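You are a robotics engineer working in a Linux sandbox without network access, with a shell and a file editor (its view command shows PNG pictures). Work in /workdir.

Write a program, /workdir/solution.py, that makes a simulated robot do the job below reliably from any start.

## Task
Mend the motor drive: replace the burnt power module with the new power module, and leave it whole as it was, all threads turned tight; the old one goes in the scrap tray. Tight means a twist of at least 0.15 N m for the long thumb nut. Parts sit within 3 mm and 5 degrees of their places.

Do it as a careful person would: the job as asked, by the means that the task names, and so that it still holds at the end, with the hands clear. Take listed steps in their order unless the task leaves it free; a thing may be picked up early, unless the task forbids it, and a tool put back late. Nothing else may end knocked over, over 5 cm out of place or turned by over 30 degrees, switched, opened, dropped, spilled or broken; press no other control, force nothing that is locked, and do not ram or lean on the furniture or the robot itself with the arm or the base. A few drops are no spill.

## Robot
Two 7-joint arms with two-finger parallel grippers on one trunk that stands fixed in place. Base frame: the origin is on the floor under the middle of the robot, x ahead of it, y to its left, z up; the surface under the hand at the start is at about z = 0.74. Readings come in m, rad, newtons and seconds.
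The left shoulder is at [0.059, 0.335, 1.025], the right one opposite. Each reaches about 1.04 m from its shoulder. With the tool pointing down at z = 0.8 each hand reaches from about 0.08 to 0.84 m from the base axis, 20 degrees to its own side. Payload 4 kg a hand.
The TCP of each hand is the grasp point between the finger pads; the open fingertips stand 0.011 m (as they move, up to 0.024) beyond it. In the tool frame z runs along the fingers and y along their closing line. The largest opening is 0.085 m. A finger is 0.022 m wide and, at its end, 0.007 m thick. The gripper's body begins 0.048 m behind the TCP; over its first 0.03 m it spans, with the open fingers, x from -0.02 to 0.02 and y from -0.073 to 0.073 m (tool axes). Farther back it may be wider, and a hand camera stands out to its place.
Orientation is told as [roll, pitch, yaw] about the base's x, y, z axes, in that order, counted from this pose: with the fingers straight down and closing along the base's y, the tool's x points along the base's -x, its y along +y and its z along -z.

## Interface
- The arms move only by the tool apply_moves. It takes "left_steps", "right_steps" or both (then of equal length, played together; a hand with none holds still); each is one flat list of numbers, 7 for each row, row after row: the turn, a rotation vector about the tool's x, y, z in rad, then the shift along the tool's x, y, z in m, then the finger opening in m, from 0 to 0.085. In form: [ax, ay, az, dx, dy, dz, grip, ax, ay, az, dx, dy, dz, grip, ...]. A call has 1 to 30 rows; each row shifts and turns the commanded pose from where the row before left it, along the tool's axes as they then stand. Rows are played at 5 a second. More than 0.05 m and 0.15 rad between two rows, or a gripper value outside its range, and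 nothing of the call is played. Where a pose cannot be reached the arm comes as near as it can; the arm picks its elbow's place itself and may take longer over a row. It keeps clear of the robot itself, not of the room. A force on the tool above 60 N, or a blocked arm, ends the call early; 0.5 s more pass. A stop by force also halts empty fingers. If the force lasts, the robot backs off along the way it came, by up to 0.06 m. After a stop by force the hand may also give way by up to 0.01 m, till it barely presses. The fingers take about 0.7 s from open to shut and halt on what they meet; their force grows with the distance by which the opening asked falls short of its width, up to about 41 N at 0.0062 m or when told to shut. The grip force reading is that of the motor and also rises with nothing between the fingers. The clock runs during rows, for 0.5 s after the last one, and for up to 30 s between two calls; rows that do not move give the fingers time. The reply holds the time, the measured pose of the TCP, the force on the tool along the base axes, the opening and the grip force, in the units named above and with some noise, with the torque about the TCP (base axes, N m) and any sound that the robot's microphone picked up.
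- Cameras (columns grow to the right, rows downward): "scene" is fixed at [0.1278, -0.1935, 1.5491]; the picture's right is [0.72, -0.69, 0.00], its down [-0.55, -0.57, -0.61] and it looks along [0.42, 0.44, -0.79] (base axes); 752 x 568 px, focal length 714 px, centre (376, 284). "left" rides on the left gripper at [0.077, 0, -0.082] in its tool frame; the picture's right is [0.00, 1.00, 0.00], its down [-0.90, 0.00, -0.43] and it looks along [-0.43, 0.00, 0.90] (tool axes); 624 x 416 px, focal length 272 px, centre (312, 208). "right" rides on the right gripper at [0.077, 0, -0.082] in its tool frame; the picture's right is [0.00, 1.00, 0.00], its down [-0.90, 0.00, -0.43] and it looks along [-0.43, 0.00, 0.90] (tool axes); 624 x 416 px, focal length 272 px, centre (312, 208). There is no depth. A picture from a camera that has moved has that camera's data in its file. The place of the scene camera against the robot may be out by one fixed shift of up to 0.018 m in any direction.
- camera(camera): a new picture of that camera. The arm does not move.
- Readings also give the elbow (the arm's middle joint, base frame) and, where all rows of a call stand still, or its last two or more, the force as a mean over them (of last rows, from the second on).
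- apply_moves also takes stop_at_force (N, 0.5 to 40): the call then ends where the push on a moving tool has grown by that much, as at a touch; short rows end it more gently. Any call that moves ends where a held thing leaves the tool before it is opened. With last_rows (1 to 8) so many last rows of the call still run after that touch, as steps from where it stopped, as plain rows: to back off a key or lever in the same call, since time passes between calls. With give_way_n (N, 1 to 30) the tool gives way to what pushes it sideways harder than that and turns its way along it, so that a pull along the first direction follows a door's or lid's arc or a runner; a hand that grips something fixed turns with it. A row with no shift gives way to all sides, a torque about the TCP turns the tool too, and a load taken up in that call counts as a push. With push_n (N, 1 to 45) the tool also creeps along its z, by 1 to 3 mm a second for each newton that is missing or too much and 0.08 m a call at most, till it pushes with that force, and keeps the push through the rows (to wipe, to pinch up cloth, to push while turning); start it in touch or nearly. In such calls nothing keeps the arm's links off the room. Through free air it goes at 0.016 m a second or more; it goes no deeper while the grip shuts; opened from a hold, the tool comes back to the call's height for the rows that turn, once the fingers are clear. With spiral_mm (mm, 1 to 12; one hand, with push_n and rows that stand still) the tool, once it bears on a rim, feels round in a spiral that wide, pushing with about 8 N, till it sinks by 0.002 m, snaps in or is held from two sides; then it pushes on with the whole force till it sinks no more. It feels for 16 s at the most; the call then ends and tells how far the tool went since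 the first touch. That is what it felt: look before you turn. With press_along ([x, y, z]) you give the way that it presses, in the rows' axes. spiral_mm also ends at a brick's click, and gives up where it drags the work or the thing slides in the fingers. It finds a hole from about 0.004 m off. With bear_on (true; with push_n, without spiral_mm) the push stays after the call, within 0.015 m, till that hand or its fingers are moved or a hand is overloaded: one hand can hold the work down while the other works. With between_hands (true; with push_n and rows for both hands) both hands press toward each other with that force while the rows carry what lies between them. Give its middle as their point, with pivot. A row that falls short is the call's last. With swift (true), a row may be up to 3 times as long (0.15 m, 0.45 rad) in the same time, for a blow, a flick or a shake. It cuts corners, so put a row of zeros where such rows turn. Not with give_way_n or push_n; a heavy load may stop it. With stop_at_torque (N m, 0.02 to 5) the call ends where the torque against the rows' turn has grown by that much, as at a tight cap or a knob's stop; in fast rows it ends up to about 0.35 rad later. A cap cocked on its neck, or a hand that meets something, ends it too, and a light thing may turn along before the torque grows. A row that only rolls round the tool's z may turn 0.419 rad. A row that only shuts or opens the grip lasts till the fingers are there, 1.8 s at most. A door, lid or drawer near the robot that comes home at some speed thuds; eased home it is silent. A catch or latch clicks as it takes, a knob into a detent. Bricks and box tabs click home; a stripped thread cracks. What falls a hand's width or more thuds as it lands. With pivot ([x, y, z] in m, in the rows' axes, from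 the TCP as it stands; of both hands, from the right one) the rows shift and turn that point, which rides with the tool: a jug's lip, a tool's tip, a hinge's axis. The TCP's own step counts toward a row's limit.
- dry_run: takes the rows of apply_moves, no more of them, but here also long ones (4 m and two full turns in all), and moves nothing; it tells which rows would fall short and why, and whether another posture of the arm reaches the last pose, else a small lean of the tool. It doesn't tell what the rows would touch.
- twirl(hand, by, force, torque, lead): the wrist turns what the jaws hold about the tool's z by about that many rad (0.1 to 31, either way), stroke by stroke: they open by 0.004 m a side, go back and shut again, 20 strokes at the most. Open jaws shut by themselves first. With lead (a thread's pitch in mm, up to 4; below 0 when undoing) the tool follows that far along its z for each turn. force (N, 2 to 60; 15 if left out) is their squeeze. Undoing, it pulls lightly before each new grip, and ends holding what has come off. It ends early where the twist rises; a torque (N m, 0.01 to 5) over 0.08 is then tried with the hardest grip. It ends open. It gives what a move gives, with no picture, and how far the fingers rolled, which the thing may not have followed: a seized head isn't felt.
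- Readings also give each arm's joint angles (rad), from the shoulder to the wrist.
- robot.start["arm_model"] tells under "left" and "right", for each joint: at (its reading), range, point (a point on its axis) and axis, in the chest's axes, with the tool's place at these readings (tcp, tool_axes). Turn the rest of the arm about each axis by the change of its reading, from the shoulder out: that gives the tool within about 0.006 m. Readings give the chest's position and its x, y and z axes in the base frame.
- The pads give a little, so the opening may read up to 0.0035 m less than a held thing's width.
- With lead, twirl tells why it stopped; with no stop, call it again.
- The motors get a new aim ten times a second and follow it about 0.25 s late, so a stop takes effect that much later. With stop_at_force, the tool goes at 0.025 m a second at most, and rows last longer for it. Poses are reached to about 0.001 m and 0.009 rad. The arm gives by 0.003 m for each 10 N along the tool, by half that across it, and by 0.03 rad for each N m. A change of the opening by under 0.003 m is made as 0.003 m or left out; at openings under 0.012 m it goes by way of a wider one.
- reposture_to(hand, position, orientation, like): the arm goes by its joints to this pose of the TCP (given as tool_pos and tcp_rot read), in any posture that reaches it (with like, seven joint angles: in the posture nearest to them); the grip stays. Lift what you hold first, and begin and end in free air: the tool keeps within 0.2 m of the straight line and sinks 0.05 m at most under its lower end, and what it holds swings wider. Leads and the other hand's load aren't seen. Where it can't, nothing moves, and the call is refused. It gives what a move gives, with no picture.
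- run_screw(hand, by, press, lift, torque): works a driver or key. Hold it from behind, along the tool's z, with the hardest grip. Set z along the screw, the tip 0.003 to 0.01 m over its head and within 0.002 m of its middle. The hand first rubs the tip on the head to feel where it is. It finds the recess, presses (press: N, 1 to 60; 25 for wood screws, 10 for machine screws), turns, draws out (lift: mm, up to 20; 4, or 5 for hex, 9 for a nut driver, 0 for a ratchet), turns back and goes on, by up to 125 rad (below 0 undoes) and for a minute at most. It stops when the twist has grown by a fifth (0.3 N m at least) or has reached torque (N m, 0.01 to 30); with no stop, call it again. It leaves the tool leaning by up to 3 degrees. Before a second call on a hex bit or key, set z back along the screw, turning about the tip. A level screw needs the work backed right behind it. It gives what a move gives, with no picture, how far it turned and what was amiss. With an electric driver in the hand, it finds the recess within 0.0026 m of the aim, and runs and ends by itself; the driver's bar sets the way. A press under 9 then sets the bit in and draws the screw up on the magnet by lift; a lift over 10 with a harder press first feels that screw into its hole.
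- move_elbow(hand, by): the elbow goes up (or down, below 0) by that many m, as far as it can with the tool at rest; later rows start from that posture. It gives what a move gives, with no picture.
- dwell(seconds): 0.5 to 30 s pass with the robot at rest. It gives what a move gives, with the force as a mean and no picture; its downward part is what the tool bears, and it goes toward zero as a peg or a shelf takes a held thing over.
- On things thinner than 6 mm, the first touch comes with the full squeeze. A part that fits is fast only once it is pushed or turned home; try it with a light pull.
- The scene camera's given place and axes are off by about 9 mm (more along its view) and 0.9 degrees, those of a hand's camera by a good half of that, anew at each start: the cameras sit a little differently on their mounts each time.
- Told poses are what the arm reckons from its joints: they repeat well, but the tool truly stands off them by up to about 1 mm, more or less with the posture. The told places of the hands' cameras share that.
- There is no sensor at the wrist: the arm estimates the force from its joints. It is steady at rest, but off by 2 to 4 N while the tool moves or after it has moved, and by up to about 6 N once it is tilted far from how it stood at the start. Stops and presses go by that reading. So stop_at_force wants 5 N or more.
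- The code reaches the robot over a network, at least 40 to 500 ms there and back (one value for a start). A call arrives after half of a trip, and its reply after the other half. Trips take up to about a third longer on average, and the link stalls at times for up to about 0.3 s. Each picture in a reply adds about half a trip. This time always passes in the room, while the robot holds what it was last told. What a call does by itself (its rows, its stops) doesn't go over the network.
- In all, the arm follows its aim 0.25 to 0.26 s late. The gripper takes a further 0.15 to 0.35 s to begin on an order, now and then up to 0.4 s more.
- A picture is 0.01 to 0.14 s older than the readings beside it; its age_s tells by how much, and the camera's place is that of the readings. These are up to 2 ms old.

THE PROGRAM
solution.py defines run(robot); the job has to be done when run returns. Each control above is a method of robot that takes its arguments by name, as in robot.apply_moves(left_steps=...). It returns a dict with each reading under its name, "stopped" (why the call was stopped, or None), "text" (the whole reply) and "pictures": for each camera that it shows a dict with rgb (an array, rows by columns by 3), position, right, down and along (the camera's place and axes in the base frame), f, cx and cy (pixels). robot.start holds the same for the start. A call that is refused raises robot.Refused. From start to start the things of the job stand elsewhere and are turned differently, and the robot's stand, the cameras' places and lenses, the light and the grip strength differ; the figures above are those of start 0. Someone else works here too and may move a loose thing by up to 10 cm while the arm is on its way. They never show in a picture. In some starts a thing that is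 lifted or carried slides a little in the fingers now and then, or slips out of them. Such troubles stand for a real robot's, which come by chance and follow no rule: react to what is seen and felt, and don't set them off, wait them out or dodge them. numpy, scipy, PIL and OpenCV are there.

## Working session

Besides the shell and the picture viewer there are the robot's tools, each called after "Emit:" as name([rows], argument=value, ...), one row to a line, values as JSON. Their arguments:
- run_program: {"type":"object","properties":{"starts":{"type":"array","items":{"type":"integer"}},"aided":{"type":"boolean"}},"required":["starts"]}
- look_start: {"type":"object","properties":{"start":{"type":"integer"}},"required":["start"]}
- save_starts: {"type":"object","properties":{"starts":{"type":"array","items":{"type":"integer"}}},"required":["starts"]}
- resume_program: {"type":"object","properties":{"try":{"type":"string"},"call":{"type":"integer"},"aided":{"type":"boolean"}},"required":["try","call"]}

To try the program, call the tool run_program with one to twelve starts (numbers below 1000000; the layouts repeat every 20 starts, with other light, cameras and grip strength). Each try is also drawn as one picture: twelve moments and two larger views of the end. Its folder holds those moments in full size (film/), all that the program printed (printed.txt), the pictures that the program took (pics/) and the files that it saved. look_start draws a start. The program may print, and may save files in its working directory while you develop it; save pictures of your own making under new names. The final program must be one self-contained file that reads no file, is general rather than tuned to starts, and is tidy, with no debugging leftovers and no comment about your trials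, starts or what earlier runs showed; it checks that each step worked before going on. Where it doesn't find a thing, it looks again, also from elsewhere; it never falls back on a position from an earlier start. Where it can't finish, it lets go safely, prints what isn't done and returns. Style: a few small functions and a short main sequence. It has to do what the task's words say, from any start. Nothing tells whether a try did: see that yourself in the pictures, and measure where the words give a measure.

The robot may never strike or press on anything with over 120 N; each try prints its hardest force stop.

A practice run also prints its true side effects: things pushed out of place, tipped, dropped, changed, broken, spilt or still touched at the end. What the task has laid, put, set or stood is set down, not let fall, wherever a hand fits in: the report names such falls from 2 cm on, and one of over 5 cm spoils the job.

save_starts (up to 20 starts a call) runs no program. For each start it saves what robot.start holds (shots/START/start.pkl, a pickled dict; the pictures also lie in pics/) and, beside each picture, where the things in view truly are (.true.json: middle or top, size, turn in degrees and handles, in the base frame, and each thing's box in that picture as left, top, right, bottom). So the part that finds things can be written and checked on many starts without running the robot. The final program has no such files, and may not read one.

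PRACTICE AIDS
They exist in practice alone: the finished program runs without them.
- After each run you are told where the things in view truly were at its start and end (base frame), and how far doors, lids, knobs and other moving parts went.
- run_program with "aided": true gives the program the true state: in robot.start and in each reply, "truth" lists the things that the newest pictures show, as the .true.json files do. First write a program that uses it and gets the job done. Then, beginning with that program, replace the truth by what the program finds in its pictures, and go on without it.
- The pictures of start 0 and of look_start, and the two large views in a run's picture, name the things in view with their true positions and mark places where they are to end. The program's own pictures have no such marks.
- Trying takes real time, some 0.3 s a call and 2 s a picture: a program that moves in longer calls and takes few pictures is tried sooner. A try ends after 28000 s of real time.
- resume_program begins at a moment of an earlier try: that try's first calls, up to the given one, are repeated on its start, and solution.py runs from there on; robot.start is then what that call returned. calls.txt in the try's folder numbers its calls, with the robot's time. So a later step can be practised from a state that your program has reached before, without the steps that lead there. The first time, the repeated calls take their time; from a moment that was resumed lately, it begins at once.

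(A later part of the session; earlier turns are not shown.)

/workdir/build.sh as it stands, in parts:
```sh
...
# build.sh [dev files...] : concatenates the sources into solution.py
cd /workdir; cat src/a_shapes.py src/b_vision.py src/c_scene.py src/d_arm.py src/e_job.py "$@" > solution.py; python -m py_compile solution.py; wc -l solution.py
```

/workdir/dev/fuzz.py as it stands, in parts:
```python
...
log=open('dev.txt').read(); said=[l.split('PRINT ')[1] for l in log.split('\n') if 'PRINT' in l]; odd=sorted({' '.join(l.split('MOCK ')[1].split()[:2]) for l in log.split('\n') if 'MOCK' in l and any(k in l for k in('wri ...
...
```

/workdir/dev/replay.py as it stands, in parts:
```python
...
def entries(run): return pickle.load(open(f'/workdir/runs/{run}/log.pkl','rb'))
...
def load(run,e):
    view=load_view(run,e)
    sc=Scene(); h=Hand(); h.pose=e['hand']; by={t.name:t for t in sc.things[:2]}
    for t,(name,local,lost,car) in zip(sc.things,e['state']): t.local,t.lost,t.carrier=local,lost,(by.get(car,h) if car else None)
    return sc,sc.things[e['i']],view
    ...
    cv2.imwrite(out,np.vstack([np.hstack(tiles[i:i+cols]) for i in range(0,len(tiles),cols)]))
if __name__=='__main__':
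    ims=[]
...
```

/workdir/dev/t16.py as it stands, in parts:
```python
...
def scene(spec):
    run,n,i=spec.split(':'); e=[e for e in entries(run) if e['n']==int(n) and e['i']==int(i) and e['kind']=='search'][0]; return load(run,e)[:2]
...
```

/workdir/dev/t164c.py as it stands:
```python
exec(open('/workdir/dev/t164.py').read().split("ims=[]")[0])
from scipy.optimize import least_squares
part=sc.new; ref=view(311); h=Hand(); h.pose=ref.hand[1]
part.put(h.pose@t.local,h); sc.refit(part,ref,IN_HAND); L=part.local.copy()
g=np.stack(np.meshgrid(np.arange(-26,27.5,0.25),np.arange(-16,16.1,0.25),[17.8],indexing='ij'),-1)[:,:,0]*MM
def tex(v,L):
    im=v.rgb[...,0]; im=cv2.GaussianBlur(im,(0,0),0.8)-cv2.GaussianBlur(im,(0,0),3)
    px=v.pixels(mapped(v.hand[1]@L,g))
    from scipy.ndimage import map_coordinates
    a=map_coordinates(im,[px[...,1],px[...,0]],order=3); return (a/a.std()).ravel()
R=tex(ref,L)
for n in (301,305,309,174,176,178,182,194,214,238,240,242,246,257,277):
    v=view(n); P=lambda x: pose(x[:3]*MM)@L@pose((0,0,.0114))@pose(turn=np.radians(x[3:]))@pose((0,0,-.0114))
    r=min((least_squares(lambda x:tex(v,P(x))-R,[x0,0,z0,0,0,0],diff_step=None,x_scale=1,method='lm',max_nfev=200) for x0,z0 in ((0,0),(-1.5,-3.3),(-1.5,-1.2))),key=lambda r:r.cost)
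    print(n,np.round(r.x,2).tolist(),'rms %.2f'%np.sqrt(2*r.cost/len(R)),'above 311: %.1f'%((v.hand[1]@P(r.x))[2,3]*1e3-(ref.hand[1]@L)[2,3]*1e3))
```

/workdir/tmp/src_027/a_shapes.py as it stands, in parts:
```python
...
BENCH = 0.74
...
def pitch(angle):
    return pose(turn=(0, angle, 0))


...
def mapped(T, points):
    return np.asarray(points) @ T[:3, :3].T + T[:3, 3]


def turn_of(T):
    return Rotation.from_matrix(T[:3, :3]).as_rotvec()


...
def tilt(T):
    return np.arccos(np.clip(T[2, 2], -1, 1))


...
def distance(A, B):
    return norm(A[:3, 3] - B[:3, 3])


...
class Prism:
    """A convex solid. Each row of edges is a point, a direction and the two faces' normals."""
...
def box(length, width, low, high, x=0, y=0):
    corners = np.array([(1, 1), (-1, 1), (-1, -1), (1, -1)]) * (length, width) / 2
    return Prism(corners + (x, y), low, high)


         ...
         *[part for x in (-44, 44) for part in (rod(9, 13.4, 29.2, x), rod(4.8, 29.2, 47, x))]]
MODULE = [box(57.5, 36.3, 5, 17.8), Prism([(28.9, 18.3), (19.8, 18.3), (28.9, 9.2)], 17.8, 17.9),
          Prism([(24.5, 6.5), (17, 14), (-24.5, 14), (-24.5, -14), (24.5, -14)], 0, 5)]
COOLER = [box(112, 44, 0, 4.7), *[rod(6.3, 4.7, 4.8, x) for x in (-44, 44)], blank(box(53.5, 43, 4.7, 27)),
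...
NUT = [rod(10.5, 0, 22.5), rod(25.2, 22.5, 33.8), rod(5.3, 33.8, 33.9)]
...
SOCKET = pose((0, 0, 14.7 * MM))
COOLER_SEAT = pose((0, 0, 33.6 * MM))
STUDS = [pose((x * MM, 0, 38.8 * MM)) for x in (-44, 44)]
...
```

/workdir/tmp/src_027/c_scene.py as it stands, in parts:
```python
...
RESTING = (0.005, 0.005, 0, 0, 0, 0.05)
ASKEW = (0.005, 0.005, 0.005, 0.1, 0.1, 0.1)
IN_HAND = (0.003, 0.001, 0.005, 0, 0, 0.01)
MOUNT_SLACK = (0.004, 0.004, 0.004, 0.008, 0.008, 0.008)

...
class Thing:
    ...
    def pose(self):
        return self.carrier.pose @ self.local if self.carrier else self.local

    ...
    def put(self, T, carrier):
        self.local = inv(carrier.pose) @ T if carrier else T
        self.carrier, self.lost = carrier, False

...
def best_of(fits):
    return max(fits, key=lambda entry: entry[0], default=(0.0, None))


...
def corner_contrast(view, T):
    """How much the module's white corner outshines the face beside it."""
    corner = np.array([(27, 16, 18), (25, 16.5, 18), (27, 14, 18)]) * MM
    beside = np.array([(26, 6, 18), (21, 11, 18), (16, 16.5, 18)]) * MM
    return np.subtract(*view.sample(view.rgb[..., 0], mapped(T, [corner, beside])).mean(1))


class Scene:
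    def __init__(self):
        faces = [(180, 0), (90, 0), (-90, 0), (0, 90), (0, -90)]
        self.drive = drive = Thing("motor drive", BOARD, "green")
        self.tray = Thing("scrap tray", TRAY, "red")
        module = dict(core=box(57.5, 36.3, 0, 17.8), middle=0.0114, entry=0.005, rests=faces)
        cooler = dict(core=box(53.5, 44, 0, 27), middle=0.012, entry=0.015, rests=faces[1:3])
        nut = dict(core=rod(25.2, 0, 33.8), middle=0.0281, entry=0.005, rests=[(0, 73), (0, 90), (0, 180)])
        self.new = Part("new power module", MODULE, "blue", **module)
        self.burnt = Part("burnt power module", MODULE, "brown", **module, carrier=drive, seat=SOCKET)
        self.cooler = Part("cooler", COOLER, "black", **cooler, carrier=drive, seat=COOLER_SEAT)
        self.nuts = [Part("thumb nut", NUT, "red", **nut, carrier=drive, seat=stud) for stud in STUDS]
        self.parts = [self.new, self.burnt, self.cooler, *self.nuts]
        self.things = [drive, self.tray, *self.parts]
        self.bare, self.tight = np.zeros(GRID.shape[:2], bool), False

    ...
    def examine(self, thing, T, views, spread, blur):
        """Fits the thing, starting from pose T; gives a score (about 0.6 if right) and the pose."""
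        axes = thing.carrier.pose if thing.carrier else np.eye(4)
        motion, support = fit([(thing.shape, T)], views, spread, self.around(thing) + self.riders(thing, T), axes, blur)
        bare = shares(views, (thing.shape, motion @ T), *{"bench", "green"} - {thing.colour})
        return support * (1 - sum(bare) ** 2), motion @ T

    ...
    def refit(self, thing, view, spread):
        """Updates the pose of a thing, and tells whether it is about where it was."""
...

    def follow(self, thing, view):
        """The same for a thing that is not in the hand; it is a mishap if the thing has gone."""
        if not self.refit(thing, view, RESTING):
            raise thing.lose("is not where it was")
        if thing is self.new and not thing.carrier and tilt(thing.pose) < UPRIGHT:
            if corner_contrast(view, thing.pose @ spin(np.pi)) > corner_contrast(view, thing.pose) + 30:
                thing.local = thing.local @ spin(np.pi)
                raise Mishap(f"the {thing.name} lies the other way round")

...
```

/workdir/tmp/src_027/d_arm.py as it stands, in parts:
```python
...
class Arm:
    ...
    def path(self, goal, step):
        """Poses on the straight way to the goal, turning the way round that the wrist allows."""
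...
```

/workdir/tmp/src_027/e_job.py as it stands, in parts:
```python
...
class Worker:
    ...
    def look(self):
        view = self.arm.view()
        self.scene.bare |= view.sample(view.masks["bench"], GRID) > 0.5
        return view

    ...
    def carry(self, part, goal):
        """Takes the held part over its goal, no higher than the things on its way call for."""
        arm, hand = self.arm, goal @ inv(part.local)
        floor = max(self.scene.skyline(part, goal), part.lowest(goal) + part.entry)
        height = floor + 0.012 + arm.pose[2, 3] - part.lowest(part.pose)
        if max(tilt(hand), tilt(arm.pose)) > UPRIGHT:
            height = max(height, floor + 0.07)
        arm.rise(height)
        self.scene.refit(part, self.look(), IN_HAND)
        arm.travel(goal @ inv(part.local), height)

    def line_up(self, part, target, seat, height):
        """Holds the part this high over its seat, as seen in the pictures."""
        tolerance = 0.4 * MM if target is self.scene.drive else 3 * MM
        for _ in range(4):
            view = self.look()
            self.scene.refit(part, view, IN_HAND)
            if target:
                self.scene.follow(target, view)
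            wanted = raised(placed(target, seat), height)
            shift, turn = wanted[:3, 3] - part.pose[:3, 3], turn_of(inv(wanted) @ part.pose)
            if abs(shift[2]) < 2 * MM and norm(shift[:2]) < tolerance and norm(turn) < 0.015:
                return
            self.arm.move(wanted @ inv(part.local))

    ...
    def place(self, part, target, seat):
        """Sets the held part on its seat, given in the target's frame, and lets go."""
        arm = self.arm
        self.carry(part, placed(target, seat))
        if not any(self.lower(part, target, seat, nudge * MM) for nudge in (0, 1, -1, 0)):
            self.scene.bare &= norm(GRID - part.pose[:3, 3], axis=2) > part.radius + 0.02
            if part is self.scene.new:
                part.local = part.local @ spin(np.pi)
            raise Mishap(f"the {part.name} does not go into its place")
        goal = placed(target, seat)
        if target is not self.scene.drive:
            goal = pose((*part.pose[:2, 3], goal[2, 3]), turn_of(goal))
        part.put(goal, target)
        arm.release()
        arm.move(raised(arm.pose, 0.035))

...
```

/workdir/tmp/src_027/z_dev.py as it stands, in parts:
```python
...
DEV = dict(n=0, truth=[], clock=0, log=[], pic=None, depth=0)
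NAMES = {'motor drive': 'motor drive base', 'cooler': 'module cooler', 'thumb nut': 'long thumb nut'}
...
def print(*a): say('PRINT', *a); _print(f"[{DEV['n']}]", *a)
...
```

```bash
cd /workdir && export OMP_NUM_THREADS=1 && cat > dev/inhand_data.py <<'E'
"""Collects the chains of in-hand views of parts put on the drive (upright holds) into tmp/inhand.pkl."""
import sys,glob,re; sys.path.insert(0,'/workdir/dev')
from replay import *
out=[]
for f in sorted(sum([glob.glob(f'/workdir/runs/{r}_*/log.pkl') for r in sys.argv[1:]],[])):
    run=f.split('/')[-2]; es=entries(run); L=open(f[:-7]+'dev.txt').read().split('\n')
    touches={int(l[1:].split()[0])+1 for l in L if 'stopped in row' in l}
    chain=[]
    def close(seated):
        if chain and chain[-1]['n'] in touches and tilt(chain[0]['state'][chain[0]['i']][1])<0.05:
            out.append(dict(run=run,es=list(chain),seated=seated))
        chain.clear()
    for e in es:
        name,local,lost,car=e['state'][e['i']]
        if e['kind']=='follow' and car in('left','right'):
            if chain and chain[-1]['i']!=e['i']: chain.clear()
            chain.append({k:v for k,v in e.items() if k!='bare'})
        elif e['kind']=='seat' and chain and chain[-1]['i']==e['i'] and car=='motor drive': close(True)
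        elif e['i']>=2 or e['kind']=='search': chain.clear()
pickle.dump(out,open('/workdir/tmp/inhand.pkl','wb'))
import collections; print(collections.Counter(c['es'][0]['i'] for c in out))
E
python dev/inhand_data.py 018 023 026 027 029 016 017
cat > dev/inhand.py <<'E'
import sys,glob,re; sys.path.insert(0,'/workdir/dev')
from replay import *
chains=pickle.load(open('/workdir/tmp/inhand.pkl','rb'))
SEAT={2:14.7,4:33.6,5:43.6,6:43.6}
def evaluate(c,spread,shape=None,last=99):
    """at the final touch: height over the seat, pitch change, foot offset from the seat along the hand's x and y, score"""
    es=c['es'][:1]+c['es'][1:][-last:]
    sc,t,v=load(c['run'],es[0]); L0=t.local.copy(); L=L0
    for e in es:
        sc,t,v=load(c['run'],e); t.local=L
        if shape: t.shape=shape
        DEV['best']=0; s,T=best_of(sc.examine(t,t.pose,[v],spread,b) for b in (2,6))
        if s>0.25: t.put(T,t.carrier)
        L=t.local
    seats=[sc.drive.pose@x for x in ({2:[SOCKET],4:[COOLER_SEAT]}.get(e['i'],STUDS))]
    seat=min(seats,key=lambda x:distance(x,t.pose)); d=(t.pose[:3,3]-seat[:3,3])@e['hand'][:3,:3]*1e3
    return [(t.pose[2,3]-BENCH)*1e3-SEAT[e['i']],np.degrees(turn_of(L@inv(L0))[1]),d[0],d[1],s,(L[2,3]-L0[2,3])*1e3,(L[0,3]-L0[0,3])*1e3]
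def report(tag,R):
    R=np.array(R); med=np.median(R,0); mad=1.48*np.median(abs(R-med),0)
    print(tag,len(R),' '.join(f'{k} {m:.2f}+-{s:.2f}[{lo:.1f},{hi:.1f}]' for k,m,s,lo,hi in zip(('z','pitch','dx','dy','score'),med,mad,R.min(0),R.max(0))),flush=True)
if __name__=='__main__':
    for ids in eval(sys.argv[1]):
        cs=[c for c in chains if c['es'][0]['i'] in ids]
        for sp in (0,0.03):
            R=[evaluate(c,(*IN_HAND[:4],sp,IN_HAND[5]),last=2) for c in cs]; report(f'{ids} {sp}',R)
            pickle.dump(R,open(f'/workdir/tmp/ih_{ids[0]}_{sp}.pkl','wb'))
E
(python dev/inhand.py "[(2,),(4,)]" > tmp/ihA.txt 2>&1 &) ; time python dev/inhand.py "[(5,6)]"; sleep 20; cat tmp/ihA.txt
```

```text
Counter({2: 65, 5: 62, 4: 61, 6: 61})
(5, 6) 0 123 z 0.34+-0.51[-0.6,11.1] pitch -0.00+-0.00[-0.0,0.0] dx -0.08+-0.50[-1.7,1.1] dy 0.02+-0.33[-0.7,0.8] score 0.48+-0.05[0.1,0.6]
(5, 6) 0.03 123 z 0.62+-0.60[-0.5,11.1] pitch 0.73+-0.38[-0.1,2.2] dx -0.72+-0.49[-2.5,0.4] dy 0.02+-0.30[-0.8,0.8] score 0.48+-0.05[0.1,0.6]
(2,) 0 65 z 1.16+-0.31[0.5,2.2] pitch -0.00+-0.00[-0.0,0.0] dx -0.25+-0.26[-0.9,0.3] dy 0.00+-0.30[-0.5,0.6] score 0.55+-0.03[0.5,0.6]
(2,) 0.03 65 z 1.27+-0.23[0.6,1.9] pitch 0.14+-0.25[-0.6,1.1] dx -0.34+-0.28[-0.9,0.4] dy 0.01+-0.31[-0.5,0.6] score 0.55+-0.03[0.5,0.6]
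(4,) 0 61 z 0.23+-0.21[-0.8,1.0] pitch -0.00+-0.00[-0.0,0.0] dx -0.08+-0.32[-0.8,0.6] dy 0.13+-0.41[-1.1,0.7] score 0.56+-0.04[0.5,0.6]
(4,) 0.03 61 z 0.21+-0.23[-0.3,2.1] pitch 0.01+-0.22[-3.8,0.7] dx -0.11+-0.34[-0.8,0.7] dy 0.12+-0.40[-1.1,0.7] score 0.56+-0.04[0.5,0.6]
real	2m13.693s
user	2m2.578s
sys	0m9.184s
```

```bash
cd /workdir && export OMP_NUM_THREADS=1 && python - <<'E'
import json,glob,pickle,numpy as np,sys
f=sorted(glob.glob('shots/*/**/*scene*.true.json',recursive=True))[0]
j=json.load(open(f)); j=j if isinstance(j,list) else list(j.values())[0]
for t in j:
    if any(k in t['name'] for k in('power','cooler','long thumb','drive base')): print({k:v for k,v in t.items() if k!='box'})
sys.path.insert(0,'dev')
from inhand import *
for ids in ((2,),(4,),(5,6)):
    cs=[c for c in chains if c['es'][0]['i'] in ids]; A=np.array(pickle.load(open(f'tmp/ih_{ids[0]}_0.pkl','rb'))); B=np.array(pickle.load(open(f'tmp/ih_{ids[0]}_0.03.pkl','rb')))
    print(ids,'hand z - first-estimate z over seat (no vision):',np.percentile(A[:,0]-A[:,5],[5,25,50,75,95]).round(2),' est. shift z',np.percentile(A[:,5],[5,25,50,75,95]).round(2),'x',np.percentile(A[:,6],[5,25,50,75,95]).round(2))
    for c,a,b in zip(cs,A,B):
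        if a[0]-a[5]>np.median(A[:,0]-A[:,5])+1.3 or abs(b[1]-np.median(B[:,1]))>0.9: print('   ',c['run'],c['es'][-1]['n'],'blind %.1f'%(a[0]-a[5]),a.round(1),b.round(1))
E
```

```text
Traceback (most recent call last):
  File "<stdin>", line 4, in <module>
TypeError: 'float' object is not iterable
```

```bash
cd /workdir && export OMP_NUM_THREADS=1 && python - <<'E'
import json,glob,pickle,numpy as np,sys
sys.path.insert(0,'dev')
from inhand import *
for t in chains[0]['es'][0]['truth']+chains[3]['es'][-1]['truth']:
    if any(k in t['name'] for k in('power','cooler','long thumb','drive base')): print({k:v for k,v in t.items() if k in('name','size','centre')})
for ids in ((2,),(4,),(5,6)):
    cs=[c for c in chains if c['es'][0]['i'] in ids]; A=np.array(pickle.load(open(f'tmp/ih_{ids[0]}_0.pkl','rb'))); B=np.array(pickle.load(open(f'tmp/ih_{ids[0]}_0.03.pkl','rb')))
    print(ids,'blind z over seat:',np.percentile(A[:,0]-A[:,5],[5,25,50,75,95]).round(2).tolist(),' est. shift z',np.percentile(A[:,5],[5,25,50,75,95]).round(2).tolist(),'x',np.percentile(A[:,6],[5,25,50,75,95]).round(2).tolist())
    for c,a,b in zip(cs,A,B):
        if a[0]-a[5]>np.median(A[:,0]-A[:,5])+1.5 or abs(b[1]-np.median(B[:,1]))>0.9: print('   ',c['run'],c['es'][-1]['n'],'blind %.1f'%(a[0]-a[5]),a.round(1),b.round(1))
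E
```

```text
{'name': 'motor drive base', 'centre': [0.642, -0.082, 0.764], 'size': [0.16, 0.096, 0.048]}
{'name': 'new power module', 'centre': [0.511, -0.201, 0.808], 'size': [0.058, 0.037, 0.019]}
{'name': 'module cooler', 'centre': [0.37, -0.13, 0.754], 'size': [0.112, 0.044, 0.028]}
{'name': 'long thumb nut', 'centre': [0.569, 0.021, 0.757], 'size': [0.025, 0.025, 0.034]}
{'name': 'long thumb nut', 'centre': [0.473, -0.059, 0.752], 'size': [0.025, 0.025, 0.034]}
{'name': 'burnt power module', 'centre': [0.383, 0.062, 0.753], 'size': [0.058, 0.037, 0.019]}
{'name': 'motor drive base', 'centre': [0.642, -0.081, 0.764], 'size': [0.16, 0.096, 0.048]}
{'name': 'new power module', 'centre': [0.641, -0.081, 0.764], 'size': [0.058, 0.037, 0.019]}
{'name': 'module cooler', 'centre': [0.642, -0.081, 0.788], 'size': [0.112, 0.044, 0.028]}
{'name': 'long thumb nut', 'centre': [0.607, -0.109, 0.797], 'size': [0.025, 0.025, 0.034]}
{'name': 'long thumb nut', 'centre': [0.676, -0.054, 0.801], 'size': [0.025, 0.025, 0.034]}
{'name': 'burnt power module', 'centre': [0.383, 0.062, 0.753], 'size': [0.058, 0.037, 0.019]}
(2,) blind z over seat: [-0.39, -0.21, 0.01, 0.18, 3.03]  est. shift z [-1.43, 0.84, 1.12, 1.33, 1.68] x [-1.29, -0.95, -0.69, -0.46, -0.06]
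    016_start54 226 blind 2.5 [ 1.2  0.  -0.3 -0.2  0.6 -1.3 -1.1] [ 1.  -0.3 -0.  -0.1  0.6 -1.5 -0.9]
    016_start56 195 blind 2.8 [ 1.4  0.  -0.4  0.   0.5 -1.3 -1.4] [ 1.3 -0.2 -0.2  0.   0.5 -1.5 -1.3]
    018_start73 170 blind 3.1 [ 1.7  0.  -0.3  0.2  0.6 -1.4 -0.6] [ 1.6 -0.2 -0.2  0.2  0.6 -1.6 -0.5]
    018_start89 188 blind 5.3 [ 1.6 -0.  -0.5  0.5  0.5 -3.7 -0.4] [ 1.9  0.5 -0.8  0.5  0.6 -3.5 -0.7]
    023_start79 176 blind 4.2 [ 1.1  0.  -0.1  0.4  0.6 -3.2  0. ] [ 1.6  0.7 -0.7  0.5  0.6 -2.7 -0.6]
    027_start158 186 blind 4.6 [ 2.2  0.  -0.9 -0.2  0.5 -2.4 -2.3] [ 1.8 -0.6 -0.5 -0.2  0.5 -2.8 -1.9]
    029_start164 184 blind -0.2 [ 0.9 -0.   0.1  0.2  0.5  1.1 -0.5] [ 1.8  1.1 -0.9  0.1  0.5  2.  -1.5]
(4,) blind z over seat: [-0.36, -0.13, 0.09, 0.36, 3.1]  est. shift z [-2.09, -0.07, 0.08, 0.35, 0.58] x [-0.37, -0.1, 0.13, 0.44, 0.83]
    016_start51 335 blind 17.4 [ -0.8  -0.    0.1   0.7   0.5 -18.2   8. ] [  2.1  -3.8   0.5   0.2   0.6 -15.3   8.4]
    018_start75 285 blind 5.6 [ 0.4  0.   0.4 -0.5  0.6 -5.2 -0.3] [ 0.1 -0.5  0.5 -0.5  0.6 -5.5 -0.2]
    018_start78 204 blind 2.0 [ 0.3  0.   0.2 -0.1  0.5 -1.7 -0.3] [ 0.4  0.2  0.1 -0.1  0.5 -1.6 -0.3]
    018_start89 209 blind 3.1 [ 1.   0.   0.5  0.5  0.5 -2.1 -0.1] [ 0.5 -0.7  0.7  0.5  0.5 -2.6  0.1]
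    026_start112 383 blind 3.8 [ 0.1  0.   0.5 -1.1  0.6 -3.7  1. ] [ 0.4 -0.7  0.7 -1.   0.6 -3.4  1.2]
(5, 6) blind z over seat: [0.23, 0.44, 0.61, 0.83, 1.12]  est. shift z [-0.93, -0.62, -0.3, 0.14, 1.17] x [-0.89, -0.2, 0.25, 0.62, 1.26]
    016_start50 285 blind 11.7 [11.1 -0.  -0.3  0.1  0.1 -0.5  0.3] [11.1  0.5 -0.6  0.1  0.1 -0.5  0.1]
    017_start66 302 blind 10.2 [ 0.3  0.  -0.2 -0.3  0.5 -9.9  1.1] [ 0.5  1.3 -1.1 -0.3  0.5 -9.6  0.2]
    018_start74 377 blind 3.2 [ 2.4 -0.   0.1  0.2  0.4 -0.9  0.7] [ 2.7  0.7 -0.6  0.2  0.4 -0.5 -0. ]
    023_start77 270 blind 0.3 [ 0.3 -0.  -0.4 -0.   0.4 -0.  -0.3] [ 1.4  2.2 -2.5  0.   0.4  1.1 -2.4]
    023_start91 273 blind 0.6 [ 0.6 -0.   0.  -0.3  0.5 -0.   0.2] [ 1.8  1.9 -2.2 -0.3  0.5  1.2 -2. ]
    027_start158 398 blind 3.0 [ 1.6  0.   0.1 -0.3  0.4 -1.4  1.7] [ 1.8  0.9 -0.4 -0.3  0.4 -1.2  1.1]
```

```bash
cd /workdir && export OMP_NUM_THREADS=1 && cat > dev/modscan.py <<'E'
import sys; sys.path.insert(0,'/workdir/dev')
from inhand import *
def module(L,W,lo,hi):
    return [box(L,W,lo,hi),Prism([(L/2+.15,W/2+.15),(L/2-8.95,W/2+.15),(L/2+.15,W/2-8.95)],hi,hi+.1),Prism([(24.5,6.5),(17,14),(-24.5,14),(-24.5,-14),(24.5,-14)],0,lo)]
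cs=[c for c in chains if c['es'][0]['i']==2 and c['run'][:3] in('018','023','029')]
data=[]
for c in cs:
    es=entries(c['run']); n0,n1=c['es'][0]['n'],c['es'][-1]['n']
    pre=[e for e in es if e['i']==2 and e['kind']=='follow' and e['n']<n0][-3:]
    seat=[e for e in es if e['i']==2 and e['kind']=='seat' and e['n']>n1][:1]
    data.append([(load(c['run'],e),e) for e in pre+[c['es'][-1]]+seat]+[c['es'][0]['state'][2][1]])
for p in eval(sys.argv[1]):
    shape=module(*p); R=[]
    for *vs,L0 in data:
        fits=[]
        for (sc,t,v),e in vs[:3]:
            t.shape=shape; fits.append(sc.examine(t,t.pose,[v],RESTING,3))
        (sc,t,v),e=vs[2]; old=load_pose=None
        drift=((fits[2][1][:3,3]-fits[0][1][:3,3])@v.hand[1][:3,:3])[0]*1e3
        (sc,t,v),e=vs[3]; t.shape=shape
        s0,T0=sc.examine(t,t.pose,[v],IN_HAND,3); s1,T1=sc.examine(t,t.pose,[v],(*IN_HAND[:4],0.03,0.01),3)
        pit=np.degrees(turn_of(inv(v.hand[1])@T1@inv(L0))[1])
        (sc,t,v),e=vs[4]; t.shape=shape; seat=sc.drive.pose@SOCKET; s2,T2=sc.examine(t,seat,[v],RESTING,2)
        R.append([*[f[0] for f in fits],drift,s0,(T0[2,3]-BENCH)*1e3-14.7,(T1[2,3]-BENCH)*1e3-14.7,pit,s2,((T2[:3,3]-seat[:3,3])@v.hand[1][:3,:3])[0]*1e3])
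    R=np.array(R); print(p,len(R),' '.join(f'{k} {m:.3f}' if k[0]=='s' else f'{k} {m:.2f}({s:.2f})' for k,m,s in zip(('s1','s2','s3','drift','sH','z','zp','pitch','sSeat','dxSeat'),R.mean(0),R.std(0))),'minSeat %.2f'%R[:,8].min(),flush=True)
E
(python dev/modscan.py "[(57.5,36.3,5,17.8),(57.5,36.3,6.1,18.9),(58,36.7,5,17.8),(57.5,36.3,5,18.9)]" > tmp/msA.txt 2>&1 &); python dev/modscan.py "[(57.8,36.5,5.5,18.4),(57.5,36.6,5.5,18.6),(57.8,36.3,5.5,18.6),(57.2,36.1,6.4,19.2)]"; sleep 8; cat tmp/msA.txt
```

```text
(57.8, 36.5, 5.5, 18.4) 27 s1 0.587 s2 0.566 s3 0.565 drift 0.13(0.43) sH 0.546 z 0.14(0.26) zp 0.26(0.24) pitch 0.17(0.29) sSeat 0.542 dxSeat 0.23(0.18) minSeat 0.31
(57.5, 36.6, 5.5, 18.6) 27 s1 0.586 s2 0.560 s3 0.557 drift 0.06(0.43) sH 0.547 z 0.10(0.24) zp -0.01(0.23) pitch -0.21(0.30) sSeat 0.540 dxSeat 0.08(0.18) minSeat 0.31
(57.8, 36.3, 5.5, 18.6) 27 s1 0.590 s2 0.569 s3 0.559 drift 0.08(0.43) sH 0.533 z 0.07(0.28) zp 0.34(0.27) pitch 0.36(0.32) sSeat 0.538 dxSeat 0.14(0.20) minSeat 0.30
(57.2, 36.1, 6.4, 19.2) 27 s1 0.599 s2 0.581 s3 0.571 drift -0.16(0.43) sH 0.544 z 0.31(0.26) zp 0.43(0.26) pitch 0.17(0.29) sSeat 0.548 dxSeat -0.32(0.18) minSeat 0.31
(57.5, 36.3, 5, 17.8) 27 s1 0.601 s2 0.584 s3 0.550 drift 0.29(0.43) sH 0.545 z 1.23(0.26) zp 1.36(0.24) pitch 0.18(0.29) sSeat 0.543 dxSeat 0.44(0.15) minSeat 0.30
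(57.5, 36.3, 6.1, 18.9) 27 s1 0.594 s2 0.573 s3 0.565 drift -0.05(0.43) sH 0.545 z 0.13(0.26) zp 0.26(0.25) pitch 0.18(0.29) sSeat 0.546 dxSeat -0.09(0.18) minSeat 0.31
(58, 36.7, 5, 17.8) 27 s1 0.583 s2 0.567 s3 0.571 drift 0.32(0.43) sH 0.549 z 0.39(0.25) zp 0.48(0.24) pitch 0.13(0.29) sSeat 0.545 dxSeat 0.57(0.17) minSeat 0.31
(57.5, 36.3, 5, 18.9) 27 s1 0.589 s2 0.560 s3 0.530 drift -0.03(0.43) sH 0.505 z 0.10(0.26) zp 0.21(0.38) pitch 0.12(0.42) sSeat 0.528 dxSeat -0.13(0.21) minSeat 0.30
```

```bash
cd /workdir && export OMP_NUM_THREADS=1 && python - <<'E'
import re
def sub(f,a,b,n=1):
    s=open(f).read(); assert s.count(a)==n,(f,a,s.count(a)); open(f,'w').write(s.replace(a,b))
sub('src/a_shapes.py',"""MODULE = [box(57.5, 36.3, 5, 17.8), Prism([(28.9, 18.3), (19.8, 18.3), (28.9, 9.2)], 17.8, 17.9),
          Prism([(24.5, 6.5), (17, 14), (-24.5, 14), (-24.5, -14), (24.5, -14)], 0, 5)]""",
"""MODULE = [box(57.5, 36.3, 6, 18.8), Prism([(28.9, 18.3), (19.8, 18.3), (28.9, 9.2)], 18.8, 18.9),
          Prism([(24.5, 6.5), (17, 14), (-24.5, 14), (-24.5, -14), (24.5, -14)], 0, 6)]""")
sub('src/c_scene.py',"IN_HAND = (0.003, 0.001, 0.005, 0, 0, 0.01)\n","SLIDING = (0.003, 0.001, 0.005, 0, 0, 0.01)\nTIPPING = (0.003, 0.001, 0.005, 0, 0.03, 0.01)\n")
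sub('src/c_scene.py',"[(27, 16, 18), (25, 16.5, 18), (27, 14, 18)]","[(27, 16, 19), (25, 16.5, 19), (27, 14, 19)]")
sub('src/c_scene.py',"[(26, 6, 18), (21, 11, 18), (16, 16.5, 18)]","[(26, 6, 19), (21, 11, 19), (16, 16.5, 19)]")
sub('src/c_scene.py',"core=box(57.5, 36.3, 0, 17.8)","core=box(57.5, 36.3, 0, 18.8)")
sub('src/c_scene.py','''    def follow(self, thing, view):
        """The same for a thing that is not in the hand;''','''    def follow_held(self, part, view):
        """Updates a held part, which may slide and tip in the fingers; a nut is too small to show its tipping."""
        self.refit(part, view, SLIDING if part.shape is NUT else TIPPING)

    def follow(self, thing, view):
        """Updates a thing that is not in the hand;''')
sub('src/e_job.py',"self.scene.refit(part, self.look(), IN_HAND)","self.scene.follow_held(part, self.look())",2)
sub('src/e_job.py',"self.scene.refit(part, view, IN_HAND)","self.scene.follow_held(part, view)")
sub('src/e_job.py',"for nudge in (0, 1, -1, 0))","for nudge in (0, 1, -1, 0, 2, -2))")
E
grep -n "IN_HAND" src/*.py dev/mock.py dev/fuzz.py; grep -n "17\.8\|17\.9" src/*.py dev/mock.py dev/fuzz.py; ./build.sh src/z_dev.py; sed -i 's/^chains=/IN_HAND=SLIDING\nchains=/' dev/inhand.py; sed -i 's/^es=entries/IN_HAND=SLIDING\nes=entries/' dev/t164.py
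cat > dev/held_all.py <<'E'
"""All logged in-hand views of module/cooler: error against truth with and without pitch."""
import sys,glob; sys.path.insert(0,'/workdir/dev')
from replay import *
import collections
R=collections.defaultdict(list)
for f in sorted(sum([glob.glob(f'/workdir/runs/{r}_*/log.pkl') for r in sys.argv[1:]],[])):
    run=f.split('/')[-2]
    for e in entries(run):
        name,local,lost,car=e['state'][e['i']]
        if e['kind']!='follow' or car not in('left','right') or e['i']>4: continue
        odd=tilt(local)>0.05
        if not odd and e['n']%5: continue
        ts=[t for t in e['truth'] if t['name']==S.NAMES.get(name,name)]
        if not ts: continue
        row=[]
        for sp in (SLIDING,TIPPING):
            sc,t,v=load(run,e); S.DEV['truth']=e['truth']; ok=sc.refit(t,v,sp)
            mid=mapped(t.pose,[0,0,.014 if name=='cooler' else .0094]); row+=[norm(mid-ts[0]['centre'])*1e3,abs(np.degrees(tilt(t.pose))-ts[0]['tilt']),ok]
        R[name[:6],odd].append(row)
        if row[3]>row[0]+1.5 or row[4]>row[1]+2: print('worse',run,e['n'],name,np.round(row,1).tolist(),'tilt',ts[0]['tilt'])
for k,v in sorted(R.items()):
    v=np.array(v,float); print(k,len(v),'pos/tilt/seen fixed',v[:,:3].mean(0).round(2).tolist(),'free',v[:,3:].mean(0).round(2).tolist(),'p95',np.percentile(v,95,axis=0)[[0,1,3,4]].round(1).tolist())
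E
(python dev/held_all.py 027 > tmp/haA.txt 2>&1 &); python dev/held_all.py 026 017 029; sleep 5; cat tmp/haA.txt; python dev/t164b.py | grep -v "^0.1"
```

```text
1274 solution.py
worse 017_start60 262 cooler [1.0, 0.1, 1.0, 4.9, 7.1, 1.0] tilt 21
worse 017_start61 265 cooler [0.4, 0.4, 1.0, 10.2, 7.8, 1.0] tilt 0
worse 017_start61 267 cooler [0.6, 0.4, 1.0, 7.8, 3.8, 1.0] tilt 0
worse 017_start61 365 cooler [0.9, 0.8, 1.0, 5.2, 0.4, 1.0] tilt 1
worse 017_start64 209 burnt power module [1.1, 0.1, 1.0, 0.2, 2.7, 1.0] tilt 90
worse 017_start64 215 burnt power module [1.4, 0.3, 1.0, 5.2, 5.6, 1.0] tilt 0
worse 017_start64 217 burnt power module [1.1, 0.2, 1.0, 4.7, 5.6, 1.0] tilt 0
worse 026_start113 143 cooler [1.9, 1.4, 1.0, 5.0, 4.0, 1.0] tilt 41
('burnt ', np.False_) 23 pos/tilt/seen fixed [0.95, 0.22, 1.0] free [0.86, 0.41, 1.0] p95 [1.5, 0.8, 1.5, 0.8]
('burnt ', np.True_) 12 pos/tilt/seen fixed [1.11, 0.35, 1.0] free [1.55, 1.65, 1.0] p95 [1.5, 0.9, 4.9, 5.6]
('cooler', np.False_) 41 pos/tilt/seen fixed [0.9, 0.21, 1.0] free [0.91, 0.33, 1.0] p95 [1.8, 0.6, 1.8, 0.8]
('cooler', np.True_) 256 pos/tilt/seen fixed [14.42, 109.25, 1.0] free [14.53, 109.17, 1.0] p95 [23.5, 179.6, 23.5, 179.6]
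('new po', np.False_) 29 pos/tilt/seen fixed [1.01, 0.21, 1.0] free [1.02, 0.34, 1.0] p95 [1.5, 0.4, 1.6, 0.9]
('new po', np.True_) 24 pos/tilt/seen fixed [0.99, 0.75, 1.0] free [1.04, 1.08, 1.0] p95 [1.6, 1.8, 1.7, 1.8]
worse 027_start140 229 burnt power module [1.4, 1.6, 1.0, 5.7, 6.5, 1.0] tilt 2
worse 027_start153 145 cooler [0.2, 0.4, 1.0, 0.5, 3.0, 1.0] tilt 0
worse 027_start158 225 cooler [1.0, 0.3, 1.0, 0.8, 3.4, 1.0] tilt 0
('burnt ', np.False_) 11 pos/tilt/seen fixed [1.01, 0.37, 1.0] free [0.9, 0.46, 1.0] p95 [1.7, 1.0, 1.6, 0.8]
('burnt ', np.True_) 24 pos/tilt/seen fixed [0.92, 0.61, 1.0] free [1.05, 0.85, 1.0] p95 [1.4, 1.3, 1.3, 1.8]
('cooler', np.False_) 17 pos/tilt/seen fixed [0.65, 0.17, 1.0] free [0.64, 0.63, 1.0] p95 [1.1, 0.4, 1.1, 3.0]
('cooler', np.True_) 77 pos/tilt/seen fixed [1.0, 1.07, 1.0] free [0.97, 0.37, 1.0] p95 [1.8, 5.6, 1.5, 1.0]
('new po', np.False_) 13 pos/tilt/seen fixed [1.01, 0.26, 1.0] free [1.01, 0.34, 1.0] p95 [1.5, 0.8, 1.5, 0.7]
('new po', np.True_) 4 pos/tilt/seen fixed [1.01, 0.17, 1.0] free [0.88, 0.24, 1.0] p95 [1.3, 0.3, 1.1, 0.4]Traceback (most recent call last):
  File "/workdir/dev/t164b.py", line 20, in <module>
    w=view(n); h.pose=w.hand[1]; ok=sc.refit(part,w,(*IN_HAND[:4],sx,IN_HAND[5])); s=sc.examine(part,part.pose,[w],(0,)*6,1)[0]
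                                                      ^^^^^^^
NameError: name 'IN_HAND' is not defined
```

```bash
cd /workdir && export OMP_NUM_THREADS=1 && python - <<'E'
def sub(f,a,b,n=1):
    s=open(f).read(); assert s.count(a)==n,(f,a,s.count(a)); open(f,'w').write(s.replace(a,b))
sub('src/c_scene.py','''which may slide and tip in the fingers; a nut is too small to show its tipping."""
        self.refit(part, view, SLIDING if part.shape is NUT else TIPPING)''','''which may slide in the fingers; only the new module shows clearly if it tips."""
        self.refit(part, view, TIPPING if part is self.new else SLIDING)''')
E
./build.sh src/z_dev.py; sed -i 's/^es=entries/IN_HAND=SLIDING\nes=entries/' dev/t164b.py; python dev/t164b.py | grep -v "^0.1"; awk 'length>120' src/[a-e]_*.py; cat tmp/fz.sh; cat dev/searches.py | head -40; ls tmp/sA*.txt; tail -3 tmp/sA*.txt | cut -c1-200
```

```text
1274 solution.py
0.03 174 True 0.54 held [ -0.8   0.7 -27.4] pitch 0.4 above 44.1 | 178 True 0.50 held [ -1.4   0.8 -30.7] pitch -0.6 above 11.2 | 182 True 0.53 held [ -1.2   0.8 -30.8] pitch -0.7 above 1.8
0 238 True 0.56 held [ -1.    0.6 -27.2] pitch 0.0 above 44.6 | 242 True 0.50 held [ -2.2   0.8 -28. ] pitch 0.0 above 11.6 | 246 True 0.51 held [ -2.    0.8 -28.2] pitch 0.0 above 1.5
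0.03 238 True 0.57 held [ -1.2   0.6 -27. ] pitch 0.3 above 44.8 | 242 True 0.50 held [ -2.2   0.8 -28. ] pitch -0.0 above 11.6 | 246 True 0.52 held [ -1.9   0.8 -28.3] pitch -0.1 above 1.5
0 301 True 0.56 held [ -0.2   0.6 -27.2] pitch -0.0 above 44.0 | 305 True 0.48 held [ -0.8   0.7 -26.6] pitch -0.0 above 11.4 | 311 True 0.47 held [ -0.4   0.9 -27. ] pitch -0.0 above 0.2
0.03 301 True 0.57 held [ -0.8   0.6 -26.7] pitch 0.7 above 44.5 | 305 True 0.51 held [ -1.7   0.7 -25.6] pitch 1.3 above 12.3 | 311 True 0.51 held [ -1.7   0.8 -25.7] pitch 1.4 above 1.4
#!/bin/bash
# fz.sh from to level
export OMP_NUM_THREADS=1
for k in 0 1; do ( for s in $(seq $(($1+k)) 2 $2); do M=mock$k timeout 1500 python /workdir/dev/fuzz.py $s $3 2>&1 | tail -3 | cut -c1-400; done >> /workdir/tmp/fz.log ) & done; wait
"""searches.py out part nparts [filter] : replays the logged searches for parts and compares them with the truth."""
import sys,time; sys.path[:0]=['/workdir/dev']
from replay import *
runs=sorted(os.path.basename(r) for p in ('016','017','018','023','026') for r in glob.glob(f'/workdir/runs/{p}_start*') if os.path.exists(r+'/log.pkl'))
jobs=[]
for run in runs:
    seen=set()
    for e in entries(run):
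        if e['kind']=='search' and e['i']>=2 and len(e.get('views',[]))==3:
            name=S.NAMES.get(e['state'][e['i']][0],e['state'][e['i']][0]); ts=[t for t in e['truth'] if t['name']==name]
            first=e['state'][e['i']][1] is None; key=(name,str(sorted(np.round(t['centre'],2).tolist() for t in ts)),np.round(e['hand'][:3,3],1).tobytes())
            if key not in seen and (not first or run[:3]=='026'): jobs.append((run,e,ts)); seen.add(key)
if len(sys.argv)>4: jobs=[j for j in jobs if re.search(sys.argv[4],f"{j[0]}:{j[1]['n']}:{j[1]['i']}")]
with open(sys.argv[1],'w') as f:
    for run,e,ts in jobs[int(sys.argv[2])::int(sys.argv[3])]:
        sc,t,v=load(run,e); vs=views_of(run,e); S.DEV['truth']=e['truth']; S.DEV['ident']=0; t0=time.process_time()
        for x,m in zip(vs,e['views']): x.meta=m
        found=sc.search(t,vs); verdict='none'
        if found:
            mid=mapped(t.pose,[0,0,{'cooler':.014,'thumb nut':.017}.get(t.name,.0095)]); x=min(ts,key=lambda x:norm(mid-x['centre']),default=None)
            verdict='unknown' if x is None else 'ok' if norm(mid-x['centre'])<.004 and abs(np.degrees(tilt(t.pose))-x['tilt'])<8 else 'WRONG'
        print(f"{run}:{e['n']}:{e['i']} {verdict} {S.DEV['ident']:.2f} {time.process_time()-t0:.0f}s",versus(t,t.pose) if found else [(x['centre'],x['tilt']) for x in ts],file=f,flush=True)
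tmp/sA0.txt
tmp/sA1.txttail: option used in invalid context -- 3
```

```bash
cd /workdir && export OMP_NUM_THREADS=1; (python dev/searches.py tmp/sB0.txt 0 2 ':[23]$' &  python dev/searches.py tmp/sB1.txt 1 2 ':[23]$'; wait); cat tmp/sA0.txt tmp/sA1.txt | grep -E '^[^ ]*:[23] ' | sort > tmp/a.txt; cat tmp/sB0.txt tmp/sB1.txt | sort > tmp/b.txt; awk '{print $2}' tmp/a.txt | sort | uniq -c; awk '{print $2}' tmp/b.txt | sort | uniq -c; join <(awk '{print $1,$2,$3}' tmp/a.txt) <(awk '{print $1,$2,$3}' tmp/b.txt) | awk '{a+=$3;b+=$5;n++; if($2!=$4) print} END{print a/n,b/n,n}'
```

```text
Still running in the background as job /tmp/bash_jobs.1000/6760d4c46ea7 (pid 14150).
```

```bash
cat /tmp/bash_jobs.1000/6760d4c46ea7/stdout /tmp/bash_jobs.1000/6760d4c46ea7/stderr | cut -c1-200; cd /workdir; grep -v " ok " tmp/b.txt | cut -c1-170; cat src/x_chaos.py
```

```text
    116 ok
    116 ok
0.599655 0.598276 116
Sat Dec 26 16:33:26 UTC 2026

# ======== forced drops (dev) ========
MOST_STEPS = 80
CH = dict(rng=None, cooler=3, power=2, thumb=1)
_carry = Worker.carry
def carry(self, part, goal):
    if CH['rng'] is None: CH['rng'] = np.random.default_rng(int(self.arm.robot.start['pictures']['left']['rgb'].sum()) % 100000)
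    rng, arm, drive = CH['rng'], self.arm, self.scene.drive.pose
    kind = [k for k in CH if k in part.name][0]
    near = min(distance(goal, drive), distance(part.pose, drive)) < 0.07
    if CH[kind] and near and rng.random() < dict(cooler=0.75, power=0.5, thumb=0.25)[kind] and max(tilt(arm.pose), tilt(goal @ inv(part.local))) < UPRIGHT:
        CH[kind] -= 1
        share = rng.random() ** 1.2 * (0.5 if kind == 'cooler' else 0.35)
        if distance(goal, drive) < distance(part.pose, drive): share = 1 - share
        mid = part.pose.copy(); mid[:3, 3] = goal[:3, 3]; mid[:2, 3] = part.pose[:2, 3] * (1 - share) + goal[:2, 3] * share
        floor = max(self.scene.skyline(part, goal), part.lowest(goal) + part.entry)
        mid = raised(mid, floor - part.entry - part.lowest(mid))
        full = arm.path(goal @ inv(part.local), 0.002); hand = full[int(share * (len(full) - 1))]
        if tilt(hand) < UPRIGHT: mid[:3, :3] = (hand @ part.local)[:3, :3]
        _carry(self, part, mid)
        say('DROP', part.name, f'share {share:.2f}', 'rel', (inv(drive) @ part.pose)[:3, 3] * 1e3)
        arm.load = None; arm.jaws(arm.width + 0.012); raise part.lose('was dropped on purpose')
    _carry(self, part, goal)
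Worker.carry = carry
```

```bash
cd /workdir && export OMP_NUM_THREADS=1 && ./build.sh src/z_dev.py src/x_chaos.py && cp -r src tmp/src_030
```

```text
1298 solution.py
```

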